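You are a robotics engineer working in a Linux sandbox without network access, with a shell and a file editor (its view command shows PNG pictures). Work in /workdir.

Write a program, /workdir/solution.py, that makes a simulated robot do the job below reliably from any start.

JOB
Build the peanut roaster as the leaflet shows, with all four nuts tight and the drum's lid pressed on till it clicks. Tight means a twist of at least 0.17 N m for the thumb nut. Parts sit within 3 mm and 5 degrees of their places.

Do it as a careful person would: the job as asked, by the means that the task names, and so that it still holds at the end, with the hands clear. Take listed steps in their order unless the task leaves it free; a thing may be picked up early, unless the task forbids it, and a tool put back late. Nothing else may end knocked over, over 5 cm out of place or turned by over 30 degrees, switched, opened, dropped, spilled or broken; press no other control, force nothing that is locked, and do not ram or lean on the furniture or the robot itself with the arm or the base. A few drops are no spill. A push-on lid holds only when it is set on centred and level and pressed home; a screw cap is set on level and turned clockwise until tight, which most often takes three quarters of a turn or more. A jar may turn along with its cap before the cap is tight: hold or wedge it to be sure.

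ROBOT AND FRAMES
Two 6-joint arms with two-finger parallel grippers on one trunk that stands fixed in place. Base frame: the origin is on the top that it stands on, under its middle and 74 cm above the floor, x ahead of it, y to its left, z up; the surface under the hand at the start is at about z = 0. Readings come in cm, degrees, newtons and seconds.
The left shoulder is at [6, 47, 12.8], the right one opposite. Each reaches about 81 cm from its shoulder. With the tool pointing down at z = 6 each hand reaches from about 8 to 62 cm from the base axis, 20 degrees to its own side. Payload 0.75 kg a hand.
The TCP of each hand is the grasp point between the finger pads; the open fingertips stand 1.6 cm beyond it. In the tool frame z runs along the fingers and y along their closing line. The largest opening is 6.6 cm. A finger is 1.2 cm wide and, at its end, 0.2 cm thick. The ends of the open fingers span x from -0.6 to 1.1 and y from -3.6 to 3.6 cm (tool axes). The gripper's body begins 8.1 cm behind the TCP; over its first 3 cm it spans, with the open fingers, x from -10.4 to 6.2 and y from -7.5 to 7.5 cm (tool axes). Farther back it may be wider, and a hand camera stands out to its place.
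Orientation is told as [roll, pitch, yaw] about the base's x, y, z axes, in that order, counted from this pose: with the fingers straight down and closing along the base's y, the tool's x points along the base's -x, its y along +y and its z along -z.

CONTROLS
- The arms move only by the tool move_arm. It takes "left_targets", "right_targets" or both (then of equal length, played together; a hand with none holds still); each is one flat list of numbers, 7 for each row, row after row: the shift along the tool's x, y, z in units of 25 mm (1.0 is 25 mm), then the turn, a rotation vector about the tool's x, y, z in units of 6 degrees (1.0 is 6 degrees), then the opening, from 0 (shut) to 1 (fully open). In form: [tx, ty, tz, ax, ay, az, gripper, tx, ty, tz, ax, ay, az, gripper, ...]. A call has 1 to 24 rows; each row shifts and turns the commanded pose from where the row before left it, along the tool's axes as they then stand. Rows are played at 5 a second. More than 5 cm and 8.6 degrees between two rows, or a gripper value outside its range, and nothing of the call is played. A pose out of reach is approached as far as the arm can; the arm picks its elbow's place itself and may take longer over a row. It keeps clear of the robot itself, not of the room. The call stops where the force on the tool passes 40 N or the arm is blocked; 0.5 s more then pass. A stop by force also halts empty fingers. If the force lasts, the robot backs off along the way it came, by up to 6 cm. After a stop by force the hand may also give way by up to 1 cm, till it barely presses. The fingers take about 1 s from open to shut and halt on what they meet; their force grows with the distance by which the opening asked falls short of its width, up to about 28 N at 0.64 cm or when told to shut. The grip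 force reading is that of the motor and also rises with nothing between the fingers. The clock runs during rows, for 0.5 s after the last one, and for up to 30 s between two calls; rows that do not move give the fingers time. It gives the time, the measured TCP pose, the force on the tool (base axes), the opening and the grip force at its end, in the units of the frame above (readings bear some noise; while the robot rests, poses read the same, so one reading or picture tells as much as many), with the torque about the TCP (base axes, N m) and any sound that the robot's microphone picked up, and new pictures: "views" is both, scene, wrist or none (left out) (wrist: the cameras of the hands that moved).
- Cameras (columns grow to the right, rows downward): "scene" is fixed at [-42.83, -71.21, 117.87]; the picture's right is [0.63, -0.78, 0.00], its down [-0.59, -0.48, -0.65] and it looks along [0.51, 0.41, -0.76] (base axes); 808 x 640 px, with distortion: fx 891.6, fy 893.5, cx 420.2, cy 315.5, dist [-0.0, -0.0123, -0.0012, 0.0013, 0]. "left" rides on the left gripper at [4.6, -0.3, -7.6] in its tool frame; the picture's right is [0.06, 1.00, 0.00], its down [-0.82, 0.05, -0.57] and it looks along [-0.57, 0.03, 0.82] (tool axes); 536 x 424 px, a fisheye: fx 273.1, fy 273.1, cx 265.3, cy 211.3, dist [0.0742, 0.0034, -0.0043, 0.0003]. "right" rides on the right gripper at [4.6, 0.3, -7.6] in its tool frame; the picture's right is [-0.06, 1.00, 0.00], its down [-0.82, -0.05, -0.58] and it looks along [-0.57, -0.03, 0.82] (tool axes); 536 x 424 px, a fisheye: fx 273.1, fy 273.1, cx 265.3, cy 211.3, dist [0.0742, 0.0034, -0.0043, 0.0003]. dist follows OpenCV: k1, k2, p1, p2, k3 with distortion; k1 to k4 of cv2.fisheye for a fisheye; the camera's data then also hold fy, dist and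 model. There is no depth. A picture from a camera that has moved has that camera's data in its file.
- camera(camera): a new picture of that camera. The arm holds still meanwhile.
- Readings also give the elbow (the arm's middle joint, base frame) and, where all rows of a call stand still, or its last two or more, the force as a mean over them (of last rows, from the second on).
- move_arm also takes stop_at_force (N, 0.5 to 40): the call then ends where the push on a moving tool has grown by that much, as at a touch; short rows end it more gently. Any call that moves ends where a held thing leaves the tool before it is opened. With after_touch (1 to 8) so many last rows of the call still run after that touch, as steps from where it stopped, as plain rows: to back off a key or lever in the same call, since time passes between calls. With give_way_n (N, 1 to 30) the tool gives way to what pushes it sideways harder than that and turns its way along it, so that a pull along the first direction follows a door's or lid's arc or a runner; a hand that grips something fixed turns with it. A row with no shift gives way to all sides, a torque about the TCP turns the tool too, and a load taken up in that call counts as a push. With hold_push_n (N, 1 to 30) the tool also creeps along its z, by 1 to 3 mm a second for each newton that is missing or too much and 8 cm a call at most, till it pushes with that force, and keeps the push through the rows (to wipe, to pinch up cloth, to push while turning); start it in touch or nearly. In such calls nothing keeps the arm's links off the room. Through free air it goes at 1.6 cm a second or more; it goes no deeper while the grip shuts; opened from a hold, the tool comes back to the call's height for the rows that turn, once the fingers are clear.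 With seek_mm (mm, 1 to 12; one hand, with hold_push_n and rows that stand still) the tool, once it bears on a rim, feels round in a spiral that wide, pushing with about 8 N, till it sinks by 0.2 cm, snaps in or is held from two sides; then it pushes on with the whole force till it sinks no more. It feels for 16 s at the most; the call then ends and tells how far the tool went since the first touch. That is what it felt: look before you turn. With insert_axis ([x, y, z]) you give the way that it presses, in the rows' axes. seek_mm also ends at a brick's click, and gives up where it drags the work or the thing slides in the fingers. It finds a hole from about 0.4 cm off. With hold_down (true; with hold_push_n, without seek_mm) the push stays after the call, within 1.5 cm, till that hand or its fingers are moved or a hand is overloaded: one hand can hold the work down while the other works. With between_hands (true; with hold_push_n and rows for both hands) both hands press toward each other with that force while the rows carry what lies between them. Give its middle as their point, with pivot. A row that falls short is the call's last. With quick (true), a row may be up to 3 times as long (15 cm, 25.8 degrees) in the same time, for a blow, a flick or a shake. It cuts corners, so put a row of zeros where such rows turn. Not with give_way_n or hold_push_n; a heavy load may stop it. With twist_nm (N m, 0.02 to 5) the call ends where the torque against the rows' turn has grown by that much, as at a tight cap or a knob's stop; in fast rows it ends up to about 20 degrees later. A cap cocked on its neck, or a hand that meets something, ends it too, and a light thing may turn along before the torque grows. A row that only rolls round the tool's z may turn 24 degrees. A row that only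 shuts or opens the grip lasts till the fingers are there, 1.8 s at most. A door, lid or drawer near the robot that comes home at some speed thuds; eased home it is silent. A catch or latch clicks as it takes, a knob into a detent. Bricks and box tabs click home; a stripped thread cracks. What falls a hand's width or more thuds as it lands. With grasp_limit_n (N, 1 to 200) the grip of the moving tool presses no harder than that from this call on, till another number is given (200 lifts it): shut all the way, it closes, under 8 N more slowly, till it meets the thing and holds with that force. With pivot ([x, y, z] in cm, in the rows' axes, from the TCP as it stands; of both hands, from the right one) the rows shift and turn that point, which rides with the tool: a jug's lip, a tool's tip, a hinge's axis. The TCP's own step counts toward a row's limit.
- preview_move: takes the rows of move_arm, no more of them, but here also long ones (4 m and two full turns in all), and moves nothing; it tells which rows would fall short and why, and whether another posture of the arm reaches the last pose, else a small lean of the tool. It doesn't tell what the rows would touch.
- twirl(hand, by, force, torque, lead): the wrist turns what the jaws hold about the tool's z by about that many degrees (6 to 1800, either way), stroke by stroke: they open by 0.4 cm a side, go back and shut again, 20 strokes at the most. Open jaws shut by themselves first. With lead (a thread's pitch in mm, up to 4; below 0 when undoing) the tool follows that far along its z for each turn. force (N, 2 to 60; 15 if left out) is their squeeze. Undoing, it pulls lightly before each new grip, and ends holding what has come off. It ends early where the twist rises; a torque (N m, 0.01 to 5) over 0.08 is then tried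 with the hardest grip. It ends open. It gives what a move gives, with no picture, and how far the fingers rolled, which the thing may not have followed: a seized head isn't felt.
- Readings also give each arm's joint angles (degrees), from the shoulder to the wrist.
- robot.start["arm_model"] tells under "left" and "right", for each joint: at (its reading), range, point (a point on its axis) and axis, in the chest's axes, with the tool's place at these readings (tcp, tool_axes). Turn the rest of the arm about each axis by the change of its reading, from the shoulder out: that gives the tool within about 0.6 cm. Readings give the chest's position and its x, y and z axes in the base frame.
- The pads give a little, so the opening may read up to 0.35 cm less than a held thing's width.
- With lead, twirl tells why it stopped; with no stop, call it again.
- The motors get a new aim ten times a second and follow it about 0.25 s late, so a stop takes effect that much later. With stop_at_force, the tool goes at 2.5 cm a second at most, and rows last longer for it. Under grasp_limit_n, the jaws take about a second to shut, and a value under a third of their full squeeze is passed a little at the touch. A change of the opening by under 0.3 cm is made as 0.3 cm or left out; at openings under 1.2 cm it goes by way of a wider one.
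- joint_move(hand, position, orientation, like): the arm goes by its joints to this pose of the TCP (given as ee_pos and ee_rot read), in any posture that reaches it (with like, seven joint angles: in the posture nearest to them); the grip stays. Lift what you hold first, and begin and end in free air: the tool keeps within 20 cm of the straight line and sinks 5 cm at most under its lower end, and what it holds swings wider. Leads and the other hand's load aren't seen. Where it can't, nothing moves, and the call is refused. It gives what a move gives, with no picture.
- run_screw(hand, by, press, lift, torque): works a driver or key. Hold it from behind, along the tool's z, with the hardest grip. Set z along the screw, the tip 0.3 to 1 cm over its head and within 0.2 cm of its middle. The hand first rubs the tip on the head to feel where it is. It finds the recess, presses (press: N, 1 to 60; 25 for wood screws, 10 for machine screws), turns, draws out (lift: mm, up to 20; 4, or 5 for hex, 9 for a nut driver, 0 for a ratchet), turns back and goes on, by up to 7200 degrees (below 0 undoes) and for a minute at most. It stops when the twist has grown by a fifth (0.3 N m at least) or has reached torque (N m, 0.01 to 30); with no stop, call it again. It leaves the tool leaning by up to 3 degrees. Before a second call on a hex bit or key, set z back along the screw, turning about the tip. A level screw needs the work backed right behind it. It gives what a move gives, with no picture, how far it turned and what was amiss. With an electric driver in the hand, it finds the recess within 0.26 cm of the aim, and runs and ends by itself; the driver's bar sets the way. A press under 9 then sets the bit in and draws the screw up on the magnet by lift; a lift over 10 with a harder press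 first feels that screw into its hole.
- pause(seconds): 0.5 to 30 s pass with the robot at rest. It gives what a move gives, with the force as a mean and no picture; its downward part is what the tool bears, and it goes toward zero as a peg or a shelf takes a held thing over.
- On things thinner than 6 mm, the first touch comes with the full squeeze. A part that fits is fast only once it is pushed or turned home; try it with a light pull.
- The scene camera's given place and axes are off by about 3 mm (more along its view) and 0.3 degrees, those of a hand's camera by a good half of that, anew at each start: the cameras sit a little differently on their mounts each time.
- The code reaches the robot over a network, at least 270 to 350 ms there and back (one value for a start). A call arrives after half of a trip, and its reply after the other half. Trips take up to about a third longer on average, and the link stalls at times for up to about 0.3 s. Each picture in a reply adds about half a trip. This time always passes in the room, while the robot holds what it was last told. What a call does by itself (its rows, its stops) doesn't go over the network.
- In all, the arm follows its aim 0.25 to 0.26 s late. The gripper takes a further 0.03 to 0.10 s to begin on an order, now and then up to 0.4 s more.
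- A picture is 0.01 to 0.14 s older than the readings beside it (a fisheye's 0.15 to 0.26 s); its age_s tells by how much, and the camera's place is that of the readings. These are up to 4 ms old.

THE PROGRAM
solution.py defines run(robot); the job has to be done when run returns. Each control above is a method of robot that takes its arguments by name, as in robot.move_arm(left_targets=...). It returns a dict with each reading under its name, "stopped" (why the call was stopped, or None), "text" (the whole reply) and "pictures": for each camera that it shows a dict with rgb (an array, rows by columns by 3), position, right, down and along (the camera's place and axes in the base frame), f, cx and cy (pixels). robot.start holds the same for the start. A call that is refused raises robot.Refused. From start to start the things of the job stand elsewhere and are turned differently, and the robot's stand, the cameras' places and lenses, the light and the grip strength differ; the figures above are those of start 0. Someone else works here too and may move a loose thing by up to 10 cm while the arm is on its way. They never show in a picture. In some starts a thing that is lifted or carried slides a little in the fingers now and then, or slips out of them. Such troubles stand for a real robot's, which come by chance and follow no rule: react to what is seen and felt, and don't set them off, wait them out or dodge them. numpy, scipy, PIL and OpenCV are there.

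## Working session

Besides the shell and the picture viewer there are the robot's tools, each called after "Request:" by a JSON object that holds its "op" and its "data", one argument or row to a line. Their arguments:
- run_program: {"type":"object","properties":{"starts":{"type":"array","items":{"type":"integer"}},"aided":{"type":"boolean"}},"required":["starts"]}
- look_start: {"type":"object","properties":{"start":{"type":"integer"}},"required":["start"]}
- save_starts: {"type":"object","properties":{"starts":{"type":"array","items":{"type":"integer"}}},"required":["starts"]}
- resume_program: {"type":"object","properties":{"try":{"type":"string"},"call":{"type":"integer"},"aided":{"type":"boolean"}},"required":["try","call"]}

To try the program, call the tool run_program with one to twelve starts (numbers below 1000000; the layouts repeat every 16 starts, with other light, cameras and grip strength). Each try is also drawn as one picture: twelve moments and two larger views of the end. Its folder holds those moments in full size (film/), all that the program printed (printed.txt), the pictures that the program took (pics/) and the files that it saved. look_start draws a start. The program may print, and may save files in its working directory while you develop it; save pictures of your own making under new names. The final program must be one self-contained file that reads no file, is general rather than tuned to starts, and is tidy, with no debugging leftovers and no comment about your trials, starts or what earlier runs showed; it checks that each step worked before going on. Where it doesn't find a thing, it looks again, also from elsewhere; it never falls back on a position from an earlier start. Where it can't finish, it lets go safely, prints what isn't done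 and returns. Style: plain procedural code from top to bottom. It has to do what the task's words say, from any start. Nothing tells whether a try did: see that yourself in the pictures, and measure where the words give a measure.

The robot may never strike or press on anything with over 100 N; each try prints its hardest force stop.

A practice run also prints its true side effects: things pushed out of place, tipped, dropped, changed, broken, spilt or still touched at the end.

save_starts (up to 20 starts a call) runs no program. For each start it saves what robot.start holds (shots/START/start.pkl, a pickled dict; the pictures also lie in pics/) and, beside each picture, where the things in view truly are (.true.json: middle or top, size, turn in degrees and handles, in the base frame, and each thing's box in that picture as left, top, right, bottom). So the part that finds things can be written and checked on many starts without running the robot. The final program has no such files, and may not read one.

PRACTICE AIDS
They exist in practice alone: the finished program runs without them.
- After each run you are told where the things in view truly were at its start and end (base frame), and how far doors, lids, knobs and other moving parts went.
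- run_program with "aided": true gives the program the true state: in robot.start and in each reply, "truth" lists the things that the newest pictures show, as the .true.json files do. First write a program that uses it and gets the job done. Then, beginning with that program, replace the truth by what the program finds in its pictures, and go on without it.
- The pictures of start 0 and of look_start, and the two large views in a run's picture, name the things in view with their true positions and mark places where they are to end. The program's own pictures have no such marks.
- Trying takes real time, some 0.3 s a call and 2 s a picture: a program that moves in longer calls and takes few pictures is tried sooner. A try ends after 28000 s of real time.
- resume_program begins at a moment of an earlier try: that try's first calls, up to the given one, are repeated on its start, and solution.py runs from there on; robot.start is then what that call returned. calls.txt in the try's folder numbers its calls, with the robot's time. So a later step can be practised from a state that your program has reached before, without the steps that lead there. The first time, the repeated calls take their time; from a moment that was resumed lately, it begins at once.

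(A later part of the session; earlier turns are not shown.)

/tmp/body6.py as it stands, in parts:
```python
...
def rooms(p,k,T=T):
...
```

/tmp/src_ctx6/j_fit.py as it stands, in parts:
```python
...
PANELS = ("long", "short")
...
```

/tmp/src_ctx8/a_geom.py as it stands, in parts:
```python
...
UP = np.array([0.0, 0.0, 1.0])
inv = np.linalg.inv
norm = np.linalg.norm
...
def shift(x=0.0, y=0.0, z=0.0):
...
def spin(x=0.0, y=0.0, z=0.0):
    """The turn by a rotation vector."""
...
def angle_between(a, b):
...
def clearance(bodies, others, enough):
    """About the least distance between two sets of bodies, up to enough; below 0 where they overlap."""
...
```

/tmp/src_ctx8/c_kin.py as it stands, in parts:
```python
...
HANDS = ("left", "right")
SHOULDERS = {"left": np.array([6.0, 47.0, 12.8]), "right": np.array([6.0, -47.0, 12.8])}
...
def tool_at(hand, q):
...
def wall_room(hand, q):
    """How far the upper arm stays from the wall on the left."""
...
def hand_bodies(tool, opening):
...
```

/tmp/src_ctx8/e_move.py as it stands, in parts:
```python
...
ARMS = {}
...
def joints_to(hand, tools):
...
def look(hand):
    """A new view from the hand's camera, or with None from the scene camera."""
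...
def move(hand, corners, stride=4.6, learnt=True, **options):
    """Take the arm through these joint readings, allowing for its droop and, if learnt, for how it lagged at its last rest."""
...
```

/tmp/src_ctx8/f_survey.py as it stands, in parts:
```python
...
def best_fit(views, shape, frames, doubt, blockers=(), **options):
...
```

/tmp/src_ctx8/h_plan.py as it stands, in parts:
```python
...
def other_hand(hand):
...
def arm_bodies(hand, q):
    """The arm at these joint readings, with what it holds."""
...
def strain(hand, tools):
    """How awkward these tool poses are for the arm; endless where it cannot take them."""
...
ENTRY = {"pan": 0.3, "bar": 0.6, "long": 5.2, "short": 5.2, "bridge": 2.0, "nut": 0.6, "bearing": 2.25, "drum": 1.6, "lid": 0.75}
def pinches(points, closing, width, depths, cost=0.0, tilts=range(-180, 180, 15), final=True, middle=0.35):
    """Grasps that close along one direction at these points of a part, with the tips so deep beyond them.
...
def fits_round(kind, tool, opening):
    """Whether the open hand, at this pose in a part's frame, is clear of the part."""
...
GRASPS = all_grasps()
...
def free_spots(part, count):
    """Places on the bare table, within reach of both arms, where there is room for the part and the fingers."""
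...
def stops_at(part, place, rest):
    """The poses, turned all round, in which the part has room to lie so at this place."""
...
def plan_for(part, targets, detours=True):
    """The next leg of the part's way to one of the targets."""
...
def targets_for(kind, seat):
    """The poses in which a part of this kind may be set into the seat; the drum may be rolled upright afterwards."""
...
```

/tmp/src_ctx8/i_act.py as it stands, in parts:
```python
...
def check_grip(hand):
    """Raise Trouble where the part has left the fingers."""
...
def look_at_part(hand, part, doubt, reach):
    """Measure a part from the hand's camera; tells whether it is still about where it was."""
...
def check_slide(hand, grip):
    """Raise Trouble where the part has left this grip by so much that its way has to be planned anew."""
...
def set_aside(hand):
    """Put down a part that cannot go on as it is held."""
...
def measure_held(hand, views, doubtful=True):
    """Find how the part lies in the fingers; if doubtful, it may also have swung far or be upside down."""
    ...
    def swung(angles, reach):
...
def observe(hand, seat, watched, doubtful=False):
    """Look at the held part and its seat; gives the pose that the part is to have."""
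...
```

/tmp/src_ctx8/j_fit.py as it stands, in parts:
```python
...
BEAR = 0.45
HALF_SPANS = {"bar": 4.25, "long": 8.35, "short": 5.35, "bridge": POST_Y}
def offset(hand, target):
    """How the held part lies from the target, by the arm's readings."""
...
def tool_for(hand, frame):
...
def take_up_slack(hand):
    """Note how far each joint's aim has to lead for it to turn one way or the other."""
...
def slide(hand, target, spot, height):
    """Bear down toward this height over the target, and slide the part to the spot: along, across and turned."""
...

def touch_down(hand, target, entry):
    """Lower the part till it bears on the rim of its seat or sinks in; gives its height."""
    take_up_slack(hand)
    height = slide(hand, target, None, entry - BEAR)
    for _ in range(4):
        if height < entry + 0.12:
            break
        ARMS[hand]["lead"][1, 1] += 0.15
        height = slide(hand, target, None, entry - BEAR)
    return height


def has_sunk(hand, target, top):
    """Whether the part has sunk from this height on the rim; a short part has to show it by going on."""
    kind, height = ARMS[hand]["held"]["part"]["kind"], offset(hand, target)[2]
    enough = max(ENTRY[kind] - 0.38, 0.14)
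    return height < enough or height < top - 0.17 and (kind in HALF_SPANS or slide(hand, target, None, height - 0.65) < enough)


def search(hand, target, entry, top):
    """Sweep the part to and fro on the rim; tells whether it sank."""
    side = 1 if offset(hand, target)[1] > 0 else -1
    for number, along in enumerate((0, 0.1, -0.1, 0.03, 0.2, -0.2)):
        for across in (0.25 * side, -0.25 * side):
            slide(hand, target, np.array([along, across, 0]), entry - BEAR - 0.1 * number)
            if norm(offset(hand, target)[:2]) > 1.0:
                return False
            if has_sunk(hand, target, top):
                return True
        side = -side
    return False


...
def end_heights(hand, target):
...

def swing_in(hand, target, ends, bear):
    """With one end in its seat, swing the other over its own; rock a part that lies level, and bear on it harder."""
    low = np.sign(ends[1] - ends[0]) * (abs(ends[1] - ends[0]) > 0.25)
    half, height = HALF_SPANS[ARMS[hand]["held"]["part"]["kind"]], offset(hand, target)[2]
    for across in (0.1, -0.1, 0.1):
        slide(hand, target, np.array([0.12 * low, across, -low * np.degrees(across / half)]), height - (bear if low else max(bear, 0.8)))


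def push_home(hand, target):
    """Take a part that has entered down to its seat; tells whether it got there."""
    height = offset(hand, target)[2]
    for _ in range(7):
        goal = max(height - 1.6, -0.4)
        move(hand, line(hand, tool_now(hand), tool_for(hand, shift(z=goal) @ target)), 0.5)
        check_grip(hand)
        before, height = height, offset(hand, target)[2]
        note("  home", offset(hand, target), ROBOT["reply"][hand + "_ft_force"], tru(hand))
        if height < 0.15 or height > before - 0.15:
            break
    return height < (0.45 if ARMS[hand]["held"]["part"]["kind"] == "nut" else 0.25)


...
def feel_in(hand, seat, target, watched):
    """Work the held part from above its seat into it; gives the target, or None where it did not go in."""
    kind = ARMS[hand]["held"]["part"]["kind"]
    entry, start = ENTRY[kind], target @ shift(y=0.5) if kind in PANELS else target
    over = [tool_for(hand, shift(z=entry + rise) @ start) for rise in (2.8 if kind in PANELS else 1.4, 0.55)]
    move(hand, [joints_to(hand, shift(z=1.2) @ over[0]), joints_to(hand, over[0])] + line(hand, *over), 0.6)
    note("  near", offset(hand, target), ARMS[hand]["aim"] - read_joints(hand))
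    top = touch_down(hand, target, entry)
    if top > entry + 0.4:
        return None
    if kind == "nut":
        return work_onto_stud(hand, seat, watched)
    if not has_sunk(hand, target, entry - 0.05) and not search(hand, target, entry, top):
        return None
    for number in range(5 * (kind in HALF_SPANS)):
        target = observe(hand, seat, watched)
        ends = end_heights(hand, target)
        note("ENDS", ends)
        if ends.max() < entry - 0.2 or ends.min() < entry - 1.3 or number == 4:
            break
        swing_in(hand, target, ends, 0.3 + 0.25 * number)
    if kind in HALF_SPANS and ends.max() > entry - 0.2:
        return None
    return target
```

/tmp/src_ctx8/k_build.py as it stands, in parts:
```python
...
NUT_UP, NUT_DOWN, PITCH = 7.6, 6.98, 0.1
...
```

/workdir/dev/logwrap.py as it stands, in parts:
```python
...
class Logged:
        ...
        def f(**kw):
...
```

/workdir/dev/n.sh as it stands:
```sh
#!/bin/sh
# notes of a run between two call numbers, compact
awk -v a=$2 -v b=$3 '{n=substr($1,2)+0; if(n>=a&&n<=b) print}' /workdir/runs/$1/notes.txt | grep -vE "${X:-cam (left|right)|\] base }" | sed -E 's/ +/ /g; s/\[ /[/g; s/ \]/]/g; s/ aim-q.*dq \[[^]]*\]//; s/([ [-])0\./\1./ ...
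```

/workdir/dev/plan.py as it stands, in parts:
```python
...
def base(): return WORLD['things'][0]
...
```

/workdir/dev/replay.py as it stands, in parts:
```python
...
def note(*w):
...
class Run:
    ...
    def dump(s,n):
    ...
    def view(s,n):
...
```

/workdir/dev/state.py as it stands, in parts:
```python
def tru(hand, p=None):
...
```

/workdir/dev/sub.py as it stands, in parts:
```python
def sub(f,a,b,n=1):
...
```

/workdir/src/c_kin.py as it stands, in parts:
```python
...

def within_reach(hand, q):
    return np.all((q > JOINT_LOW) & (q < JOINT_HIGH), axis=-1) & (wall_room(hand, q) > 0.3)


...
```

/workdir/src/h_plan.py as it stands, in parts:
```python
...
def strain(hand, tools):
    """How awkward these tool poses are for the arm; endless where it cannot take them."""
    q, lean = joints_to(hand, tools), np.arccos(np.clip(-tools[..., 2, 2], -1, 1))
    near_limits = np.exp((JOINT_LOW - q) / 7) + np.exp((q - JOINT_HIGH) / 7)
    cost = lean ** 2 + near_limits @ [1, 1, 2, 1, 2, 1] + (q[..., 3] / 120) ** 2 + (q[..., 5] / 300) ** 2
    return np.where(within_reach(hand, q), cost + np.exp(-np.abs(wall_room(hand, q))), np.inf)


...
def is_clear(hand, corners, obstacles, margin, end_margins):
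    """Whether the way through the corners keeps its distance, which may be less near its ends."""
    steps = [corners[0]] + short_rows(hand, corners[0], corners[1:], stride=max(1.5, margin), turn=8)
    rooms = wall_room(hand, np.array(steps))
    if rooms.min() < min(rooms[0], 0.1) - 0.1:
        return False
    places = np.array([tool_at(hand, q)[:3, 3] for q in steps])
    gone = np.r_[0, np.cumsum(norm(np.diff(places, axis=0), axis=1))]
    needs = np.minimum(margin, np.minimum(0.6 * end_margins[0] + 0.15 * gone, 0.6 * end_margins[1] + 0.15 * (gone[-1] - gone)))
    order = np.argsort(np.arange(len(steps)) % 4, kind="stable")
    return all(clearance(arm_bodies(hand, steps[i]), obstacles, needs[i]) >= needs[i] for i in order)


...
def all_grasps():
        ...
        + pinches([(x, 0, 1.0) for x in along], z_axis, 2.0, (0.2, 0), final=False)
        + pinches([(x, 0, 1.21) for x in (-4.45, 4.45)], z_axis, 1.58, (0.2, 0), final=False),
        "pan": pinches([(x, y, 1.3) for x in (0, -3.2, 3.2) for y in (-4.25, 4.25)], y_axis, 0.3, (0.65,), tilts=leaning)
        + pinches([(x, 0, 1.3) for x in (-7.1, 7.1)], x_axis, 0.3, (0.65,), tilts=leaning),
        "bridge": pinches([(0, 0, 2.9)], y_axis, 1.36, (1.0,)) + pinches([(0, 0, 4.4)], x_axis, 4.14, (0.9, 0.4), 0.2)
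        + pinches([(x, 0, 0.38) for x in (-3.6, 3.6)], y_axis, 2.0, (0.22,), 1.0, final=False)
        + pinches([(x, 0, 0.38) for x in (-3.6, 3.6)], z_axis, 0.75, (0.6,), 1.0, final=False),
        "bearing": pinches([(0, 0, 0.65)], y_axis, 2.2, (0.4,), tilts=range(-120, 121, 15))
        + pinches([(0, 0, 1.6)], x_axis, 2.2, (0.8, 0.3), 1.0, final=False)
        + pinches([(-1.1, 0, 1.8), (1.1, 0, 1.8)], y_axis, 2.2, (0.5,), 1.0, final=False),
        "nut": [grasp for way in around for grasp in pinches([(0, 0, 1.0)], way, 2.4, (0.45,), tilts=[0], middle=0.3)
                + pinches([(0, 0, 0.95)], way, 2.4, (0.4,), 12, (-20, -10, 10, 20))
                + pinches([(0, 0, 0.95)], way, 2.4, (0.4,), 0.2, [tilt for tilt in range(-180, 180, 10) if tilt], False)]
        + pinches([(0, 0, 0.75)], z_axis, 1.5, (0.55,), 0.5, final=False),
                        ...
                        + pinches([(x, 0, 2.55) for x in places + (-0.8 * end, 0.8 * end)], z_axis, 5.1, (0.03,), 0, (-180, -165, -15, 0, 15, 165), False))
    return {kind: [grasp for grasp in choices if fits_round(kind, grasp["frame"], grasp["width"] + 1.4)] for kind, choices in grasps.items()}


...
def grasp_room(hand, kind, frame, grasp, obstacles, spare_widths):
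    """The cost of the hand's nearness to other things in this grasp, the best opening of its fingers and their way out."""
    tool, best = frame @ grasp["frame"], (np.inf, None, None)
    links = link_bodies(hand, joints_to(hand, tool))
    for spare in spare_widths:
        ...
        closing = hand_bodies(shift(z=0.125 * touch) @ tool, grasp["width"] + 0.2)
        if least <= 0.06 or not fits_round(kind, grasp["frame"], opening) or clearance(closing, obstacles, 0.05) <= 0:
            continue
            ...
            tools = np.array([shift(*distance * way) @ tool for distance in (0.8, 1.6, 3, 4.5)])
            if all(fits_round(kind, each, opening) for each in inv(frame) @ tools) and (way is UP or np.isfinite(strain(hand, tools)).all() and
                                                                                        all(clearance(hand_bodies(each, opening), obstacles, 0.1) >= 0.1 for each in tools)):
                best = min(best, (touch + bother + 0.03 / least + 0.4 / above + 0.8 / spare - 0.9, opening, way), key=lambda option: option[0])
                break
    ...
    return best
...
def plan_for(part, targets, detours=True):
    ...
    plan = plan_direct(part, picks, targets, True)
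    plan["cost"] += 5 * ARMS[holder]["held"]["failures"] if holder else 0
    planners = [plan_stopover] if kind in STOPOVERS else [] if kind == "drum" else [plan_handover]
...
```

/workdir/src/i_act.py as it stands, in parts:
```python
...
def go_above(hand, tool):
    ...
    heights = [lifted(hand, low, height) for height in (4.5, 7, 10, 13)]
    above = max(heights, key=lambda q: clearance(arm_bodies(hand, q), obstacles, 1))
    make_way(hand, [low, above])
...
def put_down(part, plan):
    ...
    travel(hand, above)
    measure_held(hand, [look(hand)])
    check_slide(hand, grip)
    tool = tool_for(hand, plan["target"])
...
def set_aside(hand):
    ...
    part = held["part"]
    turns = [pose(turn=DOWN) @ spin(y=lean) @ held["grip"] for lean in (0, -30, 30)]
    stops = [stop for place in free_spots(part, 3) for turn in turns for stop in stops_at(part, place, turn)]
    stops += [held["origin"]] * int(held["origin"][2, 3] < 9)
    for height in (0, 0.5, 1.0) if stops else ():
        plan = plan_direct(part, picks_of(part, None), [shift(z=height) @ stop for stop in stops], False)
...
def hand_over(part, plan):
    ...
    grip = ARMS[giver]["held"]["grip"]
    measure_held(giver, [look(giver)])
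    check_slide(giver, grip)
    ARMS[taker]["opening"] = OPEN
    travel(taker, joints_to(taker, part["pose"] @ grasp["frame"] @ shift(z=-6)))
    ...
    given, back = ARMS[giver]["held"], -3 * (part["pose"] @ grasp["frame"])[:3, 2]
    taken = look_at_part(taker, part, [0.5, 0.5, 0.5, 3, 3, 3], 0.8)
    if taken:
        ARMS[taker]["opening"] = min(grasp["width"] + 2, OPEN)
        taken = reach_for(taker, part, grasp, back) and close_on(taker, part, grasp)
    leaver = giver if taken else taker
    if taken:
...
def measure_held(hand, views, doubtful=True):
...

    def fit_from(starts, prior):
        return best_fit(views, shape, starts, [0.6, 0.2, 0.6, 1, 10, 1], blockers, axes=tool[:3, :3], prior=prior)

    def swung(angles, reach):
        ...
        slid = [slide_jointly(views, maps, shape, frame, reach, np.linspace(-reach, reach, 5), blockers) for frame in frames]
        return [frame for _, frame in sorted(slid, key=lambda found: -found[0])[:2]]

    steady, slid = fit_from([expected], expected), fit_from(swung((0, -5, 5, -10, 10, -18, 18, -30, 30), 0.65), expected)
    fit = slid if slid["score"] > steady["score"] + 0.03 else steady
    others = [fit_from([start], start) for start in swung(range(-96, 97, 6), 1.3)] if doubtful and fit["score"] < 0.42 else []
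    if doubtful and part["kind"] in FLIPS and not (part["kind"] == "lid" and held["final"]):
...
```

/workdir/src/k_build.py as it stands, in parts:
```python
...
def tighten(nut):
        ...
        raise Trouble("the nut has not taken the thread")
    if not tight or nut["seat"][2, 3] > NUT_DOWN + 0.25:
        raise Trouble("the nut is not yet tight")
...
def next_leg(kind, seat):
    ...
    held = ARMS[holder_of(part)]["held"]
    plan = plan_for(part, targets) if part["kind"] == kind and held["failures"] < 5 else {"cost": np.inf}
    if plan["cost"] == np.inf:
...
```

```bash
cd /workdir && python dev/ins.py short $(ls runs | grep -E "^02[012]") | grep -v OK | cut -c1-170; python dev/ins.py long $(ls runs | grep -E "^022") | cut -c1-170; X="cam |base |look|q " dev/n.sh 022_start9 366 376
```

```text
2 228 short 5.20 sw 19 F8 7:[5.07 5.09] 10:[4.96 5.06] 13:[4.96 5.02] 16:[5.02 4.86] h 0 [] the short did not go in
2 263 short 5.29 sw 19 F7 7:[5.15 5.1 ] 10:[5.07 5.21] 13:[5.07 5. ] 16:[5.07 5.17] h 0 [] the short did not go in
2 298 short 5.41 5.28 sw 17 F5 5:[4.94 5.31] 8:[4.88 5.24] 11:[4.79 5.19] 14:[4.77 5.16] h 0 [] the short did not go in
2 332 short 5.28 sw 15 F6 3:[5.18 5.15] 6:[5.16 5.37] 9:[5.16 5.1 ] 12:[5.15 5.27] h 0 [] the short did not go in
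2 363 short 5.25 sw 15 F6 9:[4.92 5.15] 12:[4.97 5.05] 15:[4.96 4.92] h 2 [4.55] the short did not go in
2 430 short 5.31 sw 19 F4 7:[5.14 5.11] 10:[5.23 5.26] 13:[5.21 5.12] 16:[5.2 5.13] h 0 [] the short did not go in
2 466 short 5.28 sw 18 F5 6:[5.12 5.1 ] 9:[5.12 5.56] 12:[5.06 4.98] 15:[5.08 5.08] h 0 [] the short did not go in
2 533 short 5.20 sw 5 F6 2:[5.05 5.02] 5:[4.77 4.94] h 4 [0.01] the short did not go in
2 560 short 5.23 sw 2 F6 2:[4.7 4.8] h 3 [0.0] the short did not go in
9 370 short 5.21 sw 1 F6 1:[5.29 3.86] h 0 [] the short did not go in
10 193 long 5.37 5.36 5.38 5.39 5.38 sw 2 F14 2:[4.34 4. ] h 5 [0.16] OK
10 229 long 5.00 sw 5 F5 2:[4.98 5.14] 5:[3.97 4.37] h 3 [0.03] OK
11 191 long 5.13 sw 12 F17 12:[3.52 5.39] h 0 [] the long did not go in
11 237 long 5.18 sw 5 F9 2:[5.03 4.65] 5:[4.39 3.25] h 3 [0.14] OK
11 272 long 4.88 sw 0 F3 0:[4.72 5. ] h 4 [-0.01] OK
13 183 long 5.19 sw 2 F4 2:[4.95 4.95] h 2 [4.16] the long did not go in
13 201 long 4.84 sw 12 F15 0:[5.17 5.2 ] 3:[5.23 4.97] 6:[5.32 5.01] 9:[5.15 4.99] 12:[5.16 5. ] h 0 [] the long did not go in
13 232 long 5.24 sw 1 F15 1:[5.18 3.16] h 0 [] the long did not go in
13 246 long 5.20 sw 5 F8 2:[5.08 4.72] 5:[4.18 3.42] h 3 [0.05] OK
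13 278 long 5.14 sw 4 F7 1:[5.02 5.09] 4:[3.92 4.17] h 3 [0.1] OK
5 193 long 5.42 5.42 5.43 5.43 5.42 sw 2 F16 2:[5.26 3.58] h 0 [] the long did not go in
5 209 long 5.37 5.37 5.37 5.37 5.37 sw 3 F20 3:[5.04 3.59] h 0 [] the long did not go in
5 250 long 5.47 5.47 5.47 5.47 4.16 sw 0 F10 0:[5.27 3.41] h 0 [] the long did not go in
5 265 long 5.38 5.38 5.38 5.38 5.38 sw 3 F19 3:[5.05 3.6 ] h 0 [] the long did not go in
5 321 long 5.19 sw 1 F4 1:[3.87 5.27] h 0 [] the long did not go in
5 332 long 5.25 sw 8 F8 2:[5.19 4.55] 5:[5.28 4.06] 8:[5.05 3.77] h 0 [] the long did not go in
5 354 long 5.27 sw 2 F10 2:[5.3 3.78] h 0 [] the long did not go in
5 405 long 5.27 sw 5 F6 2:[5.12 4.58] 5:[4.07 3.63] h 3 [0.07] OK
6 186 long 5.24 sw 2 F9 2:[4.94 4.74] h 2 [3.85] the long did not go in
6 203 long 5.27 sw 5 F6 2:[4.62 5.08] 5:[4.36 4.93] h 3 [0.1] OK
6 235 long 5.17 sw 4 F5 1:[5. 4.63] 4:[4.37 4.39] h 3 [-0.02] OK
7 188 long 5.21 sw 5 F6 2:[5.11 5.05] 5:[4.8 3.97] h 5 [0.2] OK
7 222 long 5.23 sw 5 F8 2:[5.04 4.54] 5:[4.7 3.7] h 3 [-0.0] OK
8 199 long 5.17 sw 2 F5 2:[4.69 4.63] h 4 [-0.03] OK
8 227 long 5.26 sw 2 F6 2:[4.72 4.78] h 3 [0.1] OK
9 214 long 5.20 sw 2 F7 2:[4.99 4.99] h 2 [4.13] the long did not go in
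9 232 long 4.97 sw 3 F1 0:[4.88 5.07] 3:[3.92 4.72] h 2 [2.97] the long did not go in
9 252 long 5.16 sw 7 F5 1:[5.2 4.25] 4:[5.15 4.22] 7:[4.21 3.73] h 2 [2.9] the long did not go in
9 274 long 5.19 sw 3 F15 3:[5.15 3.77] h 0 [] the long did not go in
9 286 long 5.23 sw 6 F9 3:[4.58 5.03] 6:[4.51 4.94] h 3 [0.04] OK
9 319 long 5.19 sw 2 F8 2:[4.82 4.7 ] h 2 [4.14] the long did not go in
9 338 long 5.15 sw 7 F11 7:[4.58 4.49] h 3 [0.0] OK
[369 709s] held short .59 1306 grip change [-.15 -.03 .21 .63 .65 .32] [.62]
[369 709s] off [.2 -.06 8.15 -.3 .76 -.44]
[370 713s] near [.14 .24 5.32 -.4 .08 -.09] [-.02 -2.71 -.17 .02 -.16 .09]
[374 719s] held short .51 890 grip change [.36 .05 .18 -.24 -7.84 -.26] []
[374 719s] off [.23 .14 4.57 -1.81 -7.66 1.18]
[374 719s] ENDS [5.29 3.86]
[375 723s] TROUBLE the short did not go in
```

```bash
cd /workdir && grep -E "^\[(23[3-9]|24[0-3]|25[3-9]|26[0-9]) " runs/022_start9/notes.txt | grep -E "slide|home|ENDS|held| off|TROUBLE" | sed -E 's/ +/ /g; s/\[ /[/g; s/ \]/]/g; s/ aim-q.*dq \[[^]]*\]//; s/([ [-])0\./\1./g' | cut -c1-150
```

```text
[233 458s] slide None 4.75 -> [-.03 .81 4.97 .4 .6 .22] F [-5.3, -6.3, -1.7] ([5.9, 11.3], 2, 86.0)
[235 458s] held long .55 1278 grip change [.05 -.04 -.02 -.62 .05 -.29] []
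[235 458s] off [-.08 .8 4.97 .96 .65 .51]
[235 458s] ENDS [4.88 5.07]
[236 462s] slide [. .1 -.] 4.17 -> [.48 .73 4.3 -.33 .48 .77] F [-2.3, -1.5, -.5] ([5.2, 10.6], 2, 86.0)
[237 465s] slide [. -.1 .] 4.17 -> [.45 .47 4.27 -2.2 1.22 1.55] F [-2.9, 1.0, 1.3] ([5.1, 10.6], 2, 88.0)
[238 467s] slide [. .1 -.] 4.17 -> [.4 .49 4.27 -2.86 1.82 .98] F [-4.6, 1.3, -.5] ([5.0, 10.7], 2, 88.0)
[240 467s] held long .46 1263 grip change [-.07 .09 -.04 -.18 .91 -.56] []
[240 467s] off [.42 .6 4.32 -2.76 2.73 1.57]
[240 467s] ENDS [3.92 4.72]
[241 470s] home [.75 .8 3.02 -.22 -.41 1.37] [2.6, 6.3, 3.9] ([4.0, 9.1], 1, 87.0)
[242 473s] home [.95 .77 2.97 -.38 -1.69 1.58] [-2.5, -2.5, 18.3] ([4.0, 9.1], 1, 87.0)
[243 475s] TROUBLE the long did not go in
[253 500s] slide None 4.75 -> [.06 .5 5.16 .31 .38 .12] F [-5.1, -6.3, 4.2] ([6.2, 11.3], 2, 86.0)
[254 502s] slide [. .25 .] 4.75 -> [.32 .22 4.8 -.39 .1 .02] F [-2.7, -4.7, 2.5] ([5.4, 11.3], 3, 86.0)
[256 502s] held long .58 1231 grip change [.07 -.07 .06 -.34 -3.36 -.42] []
[256 502s] off [.49 .19 4.73 -.11 -3.27 .43]
[256 502s] ENDS [5.2 4.25]
[257 505s] slide [-.12 .1 .69] 4.43 -> [.42 .19 4.64 -.57 -2.66 .66] F [1.0, 3.6, 3.0] ([5.2, 11.3], 4, 86.0)
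[258 507s] slide [-.12 -.1 -.69] 4.43 -> [.37 .32 4.63 -1.23 -1.95 .57] F [1.6, 9.7, 4.6] ([5.2, 11.3], 4, 86.0)
[259 509s] slide [-.12 .1 .69] 4.43 -> [.3 .55 4.6 -1.88 -.94 1.48] F [.4, 8.9, 1.1] ([5.2, 11.3], 4, 88.0)
[261 509s] held long .51 1264 grip change [-.06 .09 -.09 .7 -2.3 -1.04] []
[261 509s] off [.48 .59 4.68 -2.7 -3.26 2.39]
[261 509s] ENDS [5.15 4.22]
[262 513s] slide [-.12 .1 .69] 4.13 -> [.37 .87 4.36 -3.64 -2.06 2.43] F [1.4, 12.5, 2.0] ([5.0, 10.9], 4, 88.0)
[263 516s] slide [-.12 -.1 -.69] 4.13 -> [.35 .63 4.05 -5.38 -1.11 1.12] F [-1.1, 11.3, 4.3] ([4.8, 10.4], 3, 87.0)
[264 518s] slide [-.12 .1 .69] 4.13 -> [.33 .62 4.03 -6.25 -.59 1.37] F [-1.8, 13.0, -.9] ([4.8, 10.4], 4, 87.0)
[266 518s] held long .54 1665 grip change [-.01 -.07 .06 -.6 -1.14 .07] []
[266 518s] off [.49 .57 3.97 -5.65 -1.75 1.64]
[266 518s] ENDS [4.21 3.73]
[267 522s] home [.7 .72 2.92 -.16 -.38 1.82] [-7.9, -8.3, 5.0] ([4.0, 9.1], 1, 87.0)
[268 524s] home [.82 .67 2.9 -.49 -1.27 1.73] [-3.8, -2.9, 20.6] ([4.0, 9.1], 2, 87.0)
[269 526s] TROUBLE the long did not go in
```

```bash
cd /workdir && cat > /tmp/e1.py <<'E'
exec(open('dev/sub.py').read())
# 1 keep-clear zone
sub('c','''def within_reach(hand, q):''','''def body_room(hand, tools):
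    """About how far the hand, at these poses, stays outside the space that the robot keeps free round the arm's foot."""
    balls = np.array([[0, 3.3, -2.1, 9.9], [0, 3.1, -9.3, 12.2], [-11.9, 4.1, -10.6, 5.6]])
    balls = np.vstack([balls, balls * [1, -1, 1, 1]])
    places = balls[:, :3] @ np.swapaxes(tools[..., :3, :3], -1, -2) + tools[..., None, :3, 3] - SHOULDERS[hand] * [1, 1, 0]
    return (norm(np.maximum(np.abs(places) - [3.3, 2.5, 5.5], 0), axis=-1) - balls[:, 3]).min(axis=-1)


def within_reach(hand, q):''')
sub('h','''    return np.where(within_reach(hand, q), cost + np.exp(-np.abs(wall_room(hand, q))), np.inf)''',
'''    room = body_room(hand, tools)
    return np.where(within_reach(hand, q) & (room > -0.5), cost + np.exp(-np.abs(wall_room(hand, q))) + 4 * np.exp(-room), np.inf)''')
sub('h','''    rooms = wall_room(hand, np.array(steps))
    if rooms.min() < min(rooms[0], 0.1) - 0.1:
        return False
    places = np.array([tool_at(hand, q)[:3, 3] for q in steps])
    gone = np.r_[0, np.cumsum(norm(np.diff(places, axis=0), axis=1))]''','''    tools = np.array([tool_at(hand, q) for q in steps])
    wall, foot = wall_room(hand, np.array(steps)), body_room(hand, tools)
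    if wall.min() < min(wall[0], 0.1) - 0.1 or foot.min() < min(foot[0], foot[-1], 1.7) - 0.2:
        return False
    gone = np.r_[0, np.cumsum(norm(np.diff(tools[:, :3, 3], axis=0), axis=1))]''')
sub('i','''    above = max(heights, key=lambda q: clearance(arm_bodies(hand, q), obstacles, 1))''',
'''    above = max(heights, key=lambda q: min(clearance(arm_bodies(hand, q), obstacles, 1), body_room(hand, tool_at(hand, q)) - 0.5))''')
# 2 grasp widths
sub('h','''        + pinches([(0, 0, 1.6)], x_axis, 2.2, (0.8, 0.3), 1.0, final=False)
''','''        + pinches([(0, 0, 1.6)], x_axis, 2.2, (0.8, 0.3), 1.0, final=False)
        + pinches([(0, 0, 1.4)], x_axis, 3.2, (0.6, 0.1), 0.5, [side * tilt for side in (-1, 1) for tilt in range(30, 151, 15)], False)
''')
sub('h','''if fits_round(kind, grasp["frame"], grasp["width"] + 1.4)] for kind, choices in grasps.items()}''',
'''if all(fits_round(kind, grasp["frame"], grasp["width"] + spare) for spare in (0.4, 1.4))]
            for kind, choices in grasps.items()}''')
# 4 held grips
sub('h','''    tool, best = frame @ grasp["frame"], (np.inf, None, None)
''','''    tool, best, in_hand = frame @ grasp["frame"], (np.inf, None, None), "part" in grasp
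''')
sub('h','''        if least <= 0.06 or not fits_round(kind, grasp["frame"], opening) or clearance(closing, obstacles, 0.05) <= 0:''',
'''        if least <= 0.06 or not (in_hand or fits_round(kind, grasp["frame"], opening)) or clearance(closing, obstacles, 0.05) <= 0:''')
sub('h','''            if all(fits_round(kind, each, opening) for each in inv(frame) @ tools) and (way is UP or np.isfinite(strain(hand, tools)).all() and
                                                                                        all(clearance(hand_bodies(each, opening), obstacles, 0.1) >= 0.1 for each in tools)):
''','''            off_part = in_hand and way is not UP or all(fits_round(kind, each, opening) for each in inv(frame) @ tools)
            if off_part and (way is UP or np.isfinite(strain(hand, tools)).all()
                             and all(clearance(hand_bodies(each, opening), obstacles, 0.1) >= 0.1 for each in tools)):
''')
sub('h','5 * ARMS[holder]["held"]["failures"]','2.5 * ARMS[holder]["held"]["failures"]')
sub('k','held["failures"] < 5','held["failures"] < 7')
# 3 nut
sub('k','nut["seat"][2, 3] > NUT_DOWN + 0.25','nut["seat"][2, 3] > NUT_DOWN + 0.36')
# set aside
sub('i','''for lean in (0, -30, 30)]
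    stops = [stop for place in free_spots(part, 3) for turn in turns for stop in stops_at(part, place, turn)]''','''for lean in (0, -30, 30, -55, 55)]
    stops = [stop for place in free_spots(part, 5) for turn in turns for stop in stops_at(part, place, turn)]''')
sub('i','for height in (0, 0.5, 1.0) if stops','for height in (0, 0.5, 1.0, 2.0) if stops')
# 5 insertion
s=open('src/j_fit.py').read()
a=s.index('def touch_down');b=s.index('def has_sunk')
s=s[:a]+'''def touch_down(hand, target, entry):
    """Lower the part till it bears on the rim of its seat or sinks in; gives its height."""
    take_up_slack(hand)
    height = slide(hand, target, None, entry - BEAR)
    for _ in range(4):
        if height < entry + 0.12:
            break
        ARMS[hand]["lead"][1, 1] += 0.15
        before, height = height, slide(hand, target, None, entry - BEAR)
        if before - 0.04 < height < entry + 0.4:
            ARMS[hand]["lead"][1, 1] -= 0.15
            break
    return height


'''+s[b:]
a=s.index('def swing_in');b=s.index('def push_home')
s=s[:a]+'''def swing_in(hand, target, ends, number):
    """With one end in its seat, push toward it and swing the other over its own; sweep a part that lies level."""
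    low = np.sign(ends[1] - ends[0]) * (abs(ends[1] - ends[0]) > 0.25)
    half, height = HALF_SPANS[ARMS[hand]["held"]["part"]["kind"]], offset(hand, target)[2]
    along, bear = (0.17 * low, 0.3) if low else ((0, 0.12, -0.12)[number % 3], 0.55)
    for across in np.array([1, -1, 1]) * (0.13 if low else 0.18):
        slide(hand, target, np.array([along, across, -low * np.degrees(across / half)]), height - bear - 0.12 * number)


def ease_tilt(hand, target, ends):
    """Raise the end of a panel that has sunk so deep that the other cannot enter."""
    kind, low = ARMS[hand]["held"]["part"]["kind"], np.sign(ends[1] - ends[0])
    frame = target @ shift(0.1 * low, 0, ENTRY[kind] - 0.25) @ spin(y=low * np.degrees(0.35 / HALF_SPANS[kind]))
    move(hand, [joints_to(hand, tool_for(hand, frame))], 0.3)
    check_grip(hand)
    take_up_slack(hand)
    note("  eased", offset(hand, target), tru(hand))


def work_ends_in(hand, seat, watched):
    """Work a long part that has begun to sink till both its ends are in, looking each time; gives the target, or None."""
    kind = ARMS[hand]["held"]["part"]["kind"]
    for number in range(7):
        target = observe(hand, seat, watched)
        depths, astray = ENTRY[kind] - end_heights(hand, target), np.abs(offset(hand, target)[:2]).max()
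        note("ENDS", ENTRY[kind] - depths)
        if depths.min() > (0.45 if kind in PANELS else 0.2) and astray < 0.4:
            return target
        if astray > 0.45 or number == 6:
            break
        if depths.max() - depths.min() > 1.05 and depths.min() < 0.25 and kind in PANELS:
            ease_tilt(hand, target, -depths)
        swing_in(hand, target, -depths, number)
    return None


'''+s[b:]
a=s.index('    for number in range(5 * (kind in HALF_SPANS)):')
s=s[:a]+'''    return work_ends_in(hand, seat, watched) if kind in HALF_SPANS else target
'''
open('src/j_fit.py','w').write(s)
sub('j','''def search(hand, target, entry, top):
    """Sweep the part to and fro on the rim; tells whether it sank."""
    side = 1 if offset(hand, target)[1] > 0 else -1
''','''def search(hand, target, top):
    """Sweep the part to and fro on the rim, which it meets at the height top; tells whether it sank."""
    side, harder = 1 if offset(hand, target)[1] > 0 else -1, 0.06 if ARMS[hand]["held"]["part"]["kind"] in PANELS else 0.1
''')
sub('j','entry - BEAR - 0.1 * number)\n            if norm','top - BEAR - harder * number)\n            if norm')
sub('j','search(hand, target, entry, top):\n        return None','search(hand, target, top):\n        return None')
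sub('j','''    height = offset(hand, target)[2]
    for _ in range(7):
''','''    height = offset(hand, target)[2]
    if ARMS[hand]["held"]["part"]["kind"] in PANELS:
        move(hand, [joints_to(hand, tool_for(hand, shift(z=height - 0.3) @ target))], 0.3)
    for _ in range(7):
''')
# 6 measuring
sub('i','''    def fit_from(starts, prior):
        return best_fit(views, shape, starts, [0.6, 0.2, 0.6, 1, 10, 1], blockers, axes=tool[:3, :3], prior=prior)
''','''    edge_on = part["kind"] in PANELS and all(view["hand"] != other_hand(hand) for view in views)

    def fit_from(starts, prior, looseness=1.0):
        return best_fit(views, shape, starts, looseness * np.array([0.6, 0.2, 0.6, 1, 10, 1]), blockers, axes=tool[:3, :3], prior=prior)
''')
sub('i','''        return [frame for _, frame in sorted(slid, key=lambda found: -found[0])[:2]]

    steady, slid = fit_from([expected], expected), fit_from(swung((0, -5, 5, -10, 10, -18, 18, -30, 30), 0.65), expected)
    fit = slid if slid["score"] > steady["score"] + 0.03 else steady
''','''        best = [frame for _, frame in sorted(slid, key=lambda found: -found[0])[:2]]
        return [shift(*tool[:3, 1] * (tool[:3, 1] @ (expected - frame)[:3, 3])) @ frame for frame in best]

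    steady = fit_from([expected], expected, 0.1 if edge_on else 1.0)
    slid = fit_from(swung((0, -5, 5, -10, 10, -18, 18, -30, 30), 0.65), expected)
    fit = slid if slid["score"] > steady["score"] + (0.1 if edge_on else 0.03) else steady
''')
sub('i','''    measure_held(hand, [look(hand)])
    check_slide(hand, grip)''','''    measure_held(hand, [look(hand), look(None)])
    check_slide(hand, grip)''')
sub('i','''    measure_held(giver, [look(giver)])
    check_slide(giver, grip)
''','''    measure_held(giver, [look(giver), look(None)])
    check_slide(giver, grip)
''')
sub('i','''    taken = look_at_part(taker, part, [0.5, 0.5, 0.5, 3, 3, 3], 0.8)
    if taken:
''','''    taken = look_at_part(taker, part, [0.5, 0.5, 0.5, 3, 3, 3], 0.8)
    if not taken:
        measure_held(giver, [look(giver), look(taker)])
    else:
''')
E
python /tmp/e1.py && grep -n "def best_fit" -B2 -A14 src/*.py | head -40; grep -n "def fit_shape" -A42 src/d_see.py; cat dev/plan.py | head -50
```

```text
src/f_survey.py-8-
src/f_survey.py-9-
src/f_survey.py:10:def best_fit(views, shape, frames, doubt, blockers=(), **options):
src/f_survey.py-11-    return max((fit_shape(views, shape, frame, doubt, blockers, **options) for frame in frames), key=lambda fit: fit["score"])
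src/f_survey.py-12-
src/f_survey.py-13-
src/f_survey.py-14-def calibrate_mount(hand, views):
src/f_survey.py-15-    """Find where the hand's camera sits from how it sees the open fingers."""
src/f_survey.py-16-    told = ARMS[hand]["told mount"]
src/f_survey.py-17-    views = [dict(view, camera=told, robot=[]) for view in views]
src/f_survey.py-18-    slid = sorted((slide_shape(view, OPEN_TIPS, np.eye(4), 14) for view in views[:4]), key=lambda found: -found[0])[0][1]
src/f_survey.py-19-    tip = np.array([0.4, 0, 1.0])
src/f_survey.py-20-    starts = [shift(*(apply(slid, tip) - tip + depth * unit(tip - told[:3, 3]))) for depth in (-0.3, 0, 0.3)]
src/f_survey.py-21-    fit = best_fit(views[::2], OPEN_TIPS, starts, [0.25] * 3 + [0.25] * 3, prior=np.eye(4))
src/f_survey.py-22-    ARMS[hand]["mount"] = inv(fit["pose"]) @ told
src/f_survey.py-23-
src/f_survey.py-24-
71:def fit_shape(views, shape, frame, doubt, blockers=(), spreads=(4, 3, 2, 1.5, 1, 1), prior=None, axes=np.eye(3)):
72-    """Move the shape till its edges lie on those of the views.
73-
74-    doubt says how far it may be from the prior pose, in cm and degrees along and about the axes.
75-    Gives the pose, how well its edges were found, the length of edge in view and the information on the pose.
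76-    """
77-    prior = frame if prior is None else prior
78-    axes = np.kron(np.eye(2), axes.T @ prior[:3, :3])
79-    firmness = axes.T @ np.diag(1 / np.array(doubt, float) ** 2) @ axes
80-    nudges = [step_pose(row) for row in np.diag([0.001] * 3 + [0.01] * 3)]
81-    for turn, spread in enumerate(spreads):
82-        slopes, misses, merits, lengths = [np.zeros((0, 6))], [[]], [[]], [[]]
83-        if turn % 2 == 0:
84-            shown = [visible_edges(view, shape, frame, blockers) for view in views]
85-        for view, seen in zip(views, shown):
86-            if len(seen):
87-                pixels, normals, length = edge_lines(view, shape, frame, seen)
88-                offsets, merit = match_edges(view, pixels, normals, spread)
89-                moved = pixels_of(view, np.array([apply(frame @ nudge, shape["points"][seen]) for nudge in nudges]))
90-                slopes.append(np.sum((moved - pixels) * normals, axis=2).T / ([0.001] * 3 + [0.01] * 3))
91-                misses.append(offsets), merits.append(merit), lengths.append(np.minimum(length, 6))
92-        slopes, misses, merits, lengths = (np.concatenate(rows) for rows in (slopes, misses, merits, lengths))
93-        step, off = np.zeros(6), pose_step(inv(prior) @ frame)
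94-        for _ in range(5):
95-            weights = merits * lengths / (1 + (2 * (misses - slopes @ step) / spread) ** 2) / (4 * spread)
96-            information = (slopes.T * weights) @ slopes
97-            step = np.linalg.solve(information + firmness, (slopes.T * weights) @ misses - firmness @ off)
98-        frame = frame @ step_pose(step)
99-    return {"pose": frame, "score": merits @ lengths / (lengths.sum() + 20), "length": lengths.sum(), "information": information}
100-
101-
102-def silhouette(view, shape, frame):
103-    """The shape's outline filled in, as a mask of the view."""
104-    mask = np.zeros(view["tone"].shape[:2], np.uint8)
105-    pixels = np.round(pixels_of(view, apply(frame, shape["corners"])) * 8).clip(-3e4, 3e4).astype(np.int32)
106-    for solid in np.split(pixels, shape["splits"]):
107-        cv2.fillConvexPoly(mask, cv2.convexHull(solid), 1, shift=3)
108-    return mask
109-
110-
111-def grown(mask, pixels):
112-    return cv2.dilate(mask, np.ones((2 * pixels + 1, 2 * pixels + 1), np.uint8))
113-
exec(open('/workdir/dev/load.py').read())
t0=time.time()
for f in('f_survey','g_find','h_plan'): exec(open(f'/workdir/src/{f}.py').read())
_s=open('/workdir/src/k_build.py').read();exec(_s[_s.index('def plan_clearing'):_s.index('def clear_round_base')])
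def base(): return WORLD['things'][0]
def desc(p,frame):
    if p['cost']==np.inf: return 'NONE'
    h=p['hand'];t=frame@p['grasp']['frame'];s='%s c%.1f w%.1f o%.1f lean%.0f'%(h[0],p['cost'],p['grasp']['width'],p['opening'] or 0,angle_between(t[:3,2],-UP))
    if 'meeting' in p: return s+' HANDOVER z%.0f'%p['meeting'][2,3]
    t=p['target']@p['grasp']['frame'];return s+'>%.0f'%angle_between(t[:3,2],-UP)+('' if p['final'] else ' STOP')+(' tilt%.0f'%angle_between(p['target'][:3,2],UP) if p['target'][2,2]<.99 else '')
def chain(part,T,p=None,legs=5):
    s='';kind=part['kind']
    for leg in range(legs):
        p=plan_for(part,T) if leg or p is None else p;s+=desc(p,part['pose'])+'; '
        for h in HANDS: ARMS[h]['held']=None
        if p['cost']==np.inf or p.get('final'): break
        if 'meeting' in p: part['pose']=p['meeting'];ARMS[other_hand(p['hand'])]['held']=dict(p['taken'],part=part,grip=inv(p['taken']['frame']),failures=0)
        else:
            up,rests=STOPOVERS[kind];t=p['target']
            part['pose']=resting(kind,spin(z=heading(t[:3,0])),apply(t,SHAPES[kind]['middle']),0) if t[2,2]>rests[up-1][2,2]-.01 else t
    for h in HANDS: ARMS[h]['held']=None
    return s,bool(p.get('final'))
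def setup(st):
    for t in world(st): pass
    B,V=calibrated(st);W=world(st);WORLD["things"]=W;[t.update(pose=squared(t["kind"],t["pose"])) for t in W];WORLD['wall']=60 if st in(0,3,11) else 65;W[0]['seat']=np.eye(4);return B
if __name__=='__main__' and 'LIB' not in globals():
  print('load',time.time()-t0,{k:len(v) for k,v in GRASPS.items()})
  for st in map(int,sys.argv[1:]):
    B=setup(st);out=[]
    for part in known_but():
        if part['kind'] in('nut','bearing','lid') and norm(middle_of(part)-B[:3,3])<24:
            t0=time.time();p=plan_clearing(part)
            if p:
                out.append('CLEAR<%d %s %s %s %.0fs'%(angle_between(part['pose'][:3,2],UP),part['kind'],np.round(apply(inv(B),middle_of(part)),0),desc(p,part['pose']),time.time()-t0))
                up,rests=STOPOVERS[part['kind']];t=p['target']
                part['pose']=resting(part['kind'],spin(z=heading(t[:3,0])),apply(t,SHAPES[part['kind']]['middle']),0) if t[2,2]>rests[up-1][2,2]-.01 else t
    for kind,seat in seats_in_order():
        T=targets_for(kind,B@seat);t0=time.time()
        part,p=easiest(loose_parts(kind),T);part=part or loose_parts(kind)[0];s=kind+'%s: '%('' if part['pose'][2,2]>.99 else '<%d'%angle_between(part['pose'][:3,2],UP))+chain(part,T,p)[0]
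        part['pose']=T[0];part['seat']=seat
        if time.time()-t0>10: s+='%.0fs'%(time.time()-t0)
        out.append(s)
    print(st,'\n  '.join(out) if os.environ.get('V') else ' | '.join(o for o in out if 'NONE' in o or o[-1]=='s' or o.count(';')>2 or 'HAND' in o or 'tilt' in o or '<' in o),flush=True)
```

```bash
cd /workdir && (timeout 560 python dev/plan.py 7 8 9 11 > /tmp/p1.txt 2>&1 &) ; cat > /tmp/d11.py <<'E'
exec(open('/workdir/dev/replay.py').read())
import time
R=Run('022_start11');R.dump(1183)
h='left';held=ARMS[h]['held'];part=held['part']
targets=targets_for('drum',base()['pose']@shift(z=11.3))
p=plan_for(part,targets);print({k:v for k,v in p.items() if k in('cost','number','release','way out')})
def put_down(part,plan): print('PUT',plan['cost'],plan['target'][:3,3],angle_between(plan['target'][:3,2],UP))
t=time.time();set_aside(h);print(time.time()-t)
R=Run('022_start5');n=max(int(f.split('_')[-1][:-4]) for f in glob.glob(R.d+'/dump_*'));R.dump(n)
for h in HANDS:
    if ARMS[h]['held']: t=time.time();set_aside(h);print(time.time()-t)
print(len(GRASPS['bearing']),len(GRASPS['bar']))
E
python /tmp/d11.py; timeout 400 python dev/plan.py 1 4 | cut -c1-900; sleep 100; cut -c1-900 /tmp/p1.txt
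```

```text
{'cost': np.float64(77.85566068773748), 'number': np.int64(6), 'release': 5.459999999999999, 'way out': array([0., 0., 1.])}
PUT 0.17779500054865752 [16.94  7.54 -2.31] 41.94871729959995
0.9208946228027344
PUT 0.20506466657689665 [17.05 -0.47  7.86] 89.96967175711046
0.245147705078125
202 1252
load 1.5995597839355469 {'bar': 1252, 'pan': 180, 'bridge': 264, 'bearing': 202, 'nut': 1008, 'lid': 888, 'drum': 770, 'long': 366, 'short': 454}
1 bar<11: r c0.7 w0.8 o3.0 lean12>0;  | bar<98: r c8.3 w2.0 o4.2 lean39 HANDOVER z15; l c0.5 w0.8 o0.0 lean41>0;  | short: r c9.2 w0.3 o2.5 lean45 HANDOVER z14; l c0.6 w0.3 o0.0 lean36>15; 
4 bar<11: r c0.9 w0.8 o3.0 lean11>0; 
load 1.5719928741455078 {'bar': 1252, 'pan': 180, 'bridge': 264, 'bearing': 202, 'nut': 1008, 'lid': 888, 'drum': 770, 'long': 366, 'short': 454}
7 bar<92: r c8.1 w2.0 o4.2 lean15 HANDOVER z15; l c0.6 w0.8 o0.0 lean35>0; 12s | short: r c9.2 w0.3 o2.5 lean45 HANDOVER z14; l c0.7 w0.3 o0.0 lean45>15;  | lid<14: l c1.2 w1.4 o3.6 lean7>20; 
8 bar<93: r c9.1 w1.6 o3.8 lean15 HANDOVER z15; l c0.5 w0.8 o0.0 lean56>0; 19s | short: r c9.1 w0.3 o2.5 lean45 HANDOVER z14; l c0.6 w0.3 o0.0 lean45>15;  | bearing<90: l c10.7 w3.2 o5.4 lean30>60 STOP; l c0.5 w2.2 o4.4 lean0>0; 
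9 bar<9: r c1.2 w0.8 o3.0 lean8>15;  | nut<43: l c14.5 w2.4 o2.9 lean30>30 STOP; l c0.2 w2.4 o4.6 lean0>0;  | drum<57: l c6.9 w4.1 o6.3 lean3>0 tilt60;  | lid<13: l c1.3 w1.4 o3.6 lean7>20; 
11 bar<11: r c2.0 w0.8 o3.0 lean5>15;  | nut<89: l c23.4 w2.4 o3.8 lean18>58 STOP tilt42; r c7.2 w2.4 o4.6 lean22>20 STOP; l c0.3 w2.4 o4.6 lean0>0;  | drum<54: l c7.6 w4.1 o6.3 lean20>17 tilt60; 
```

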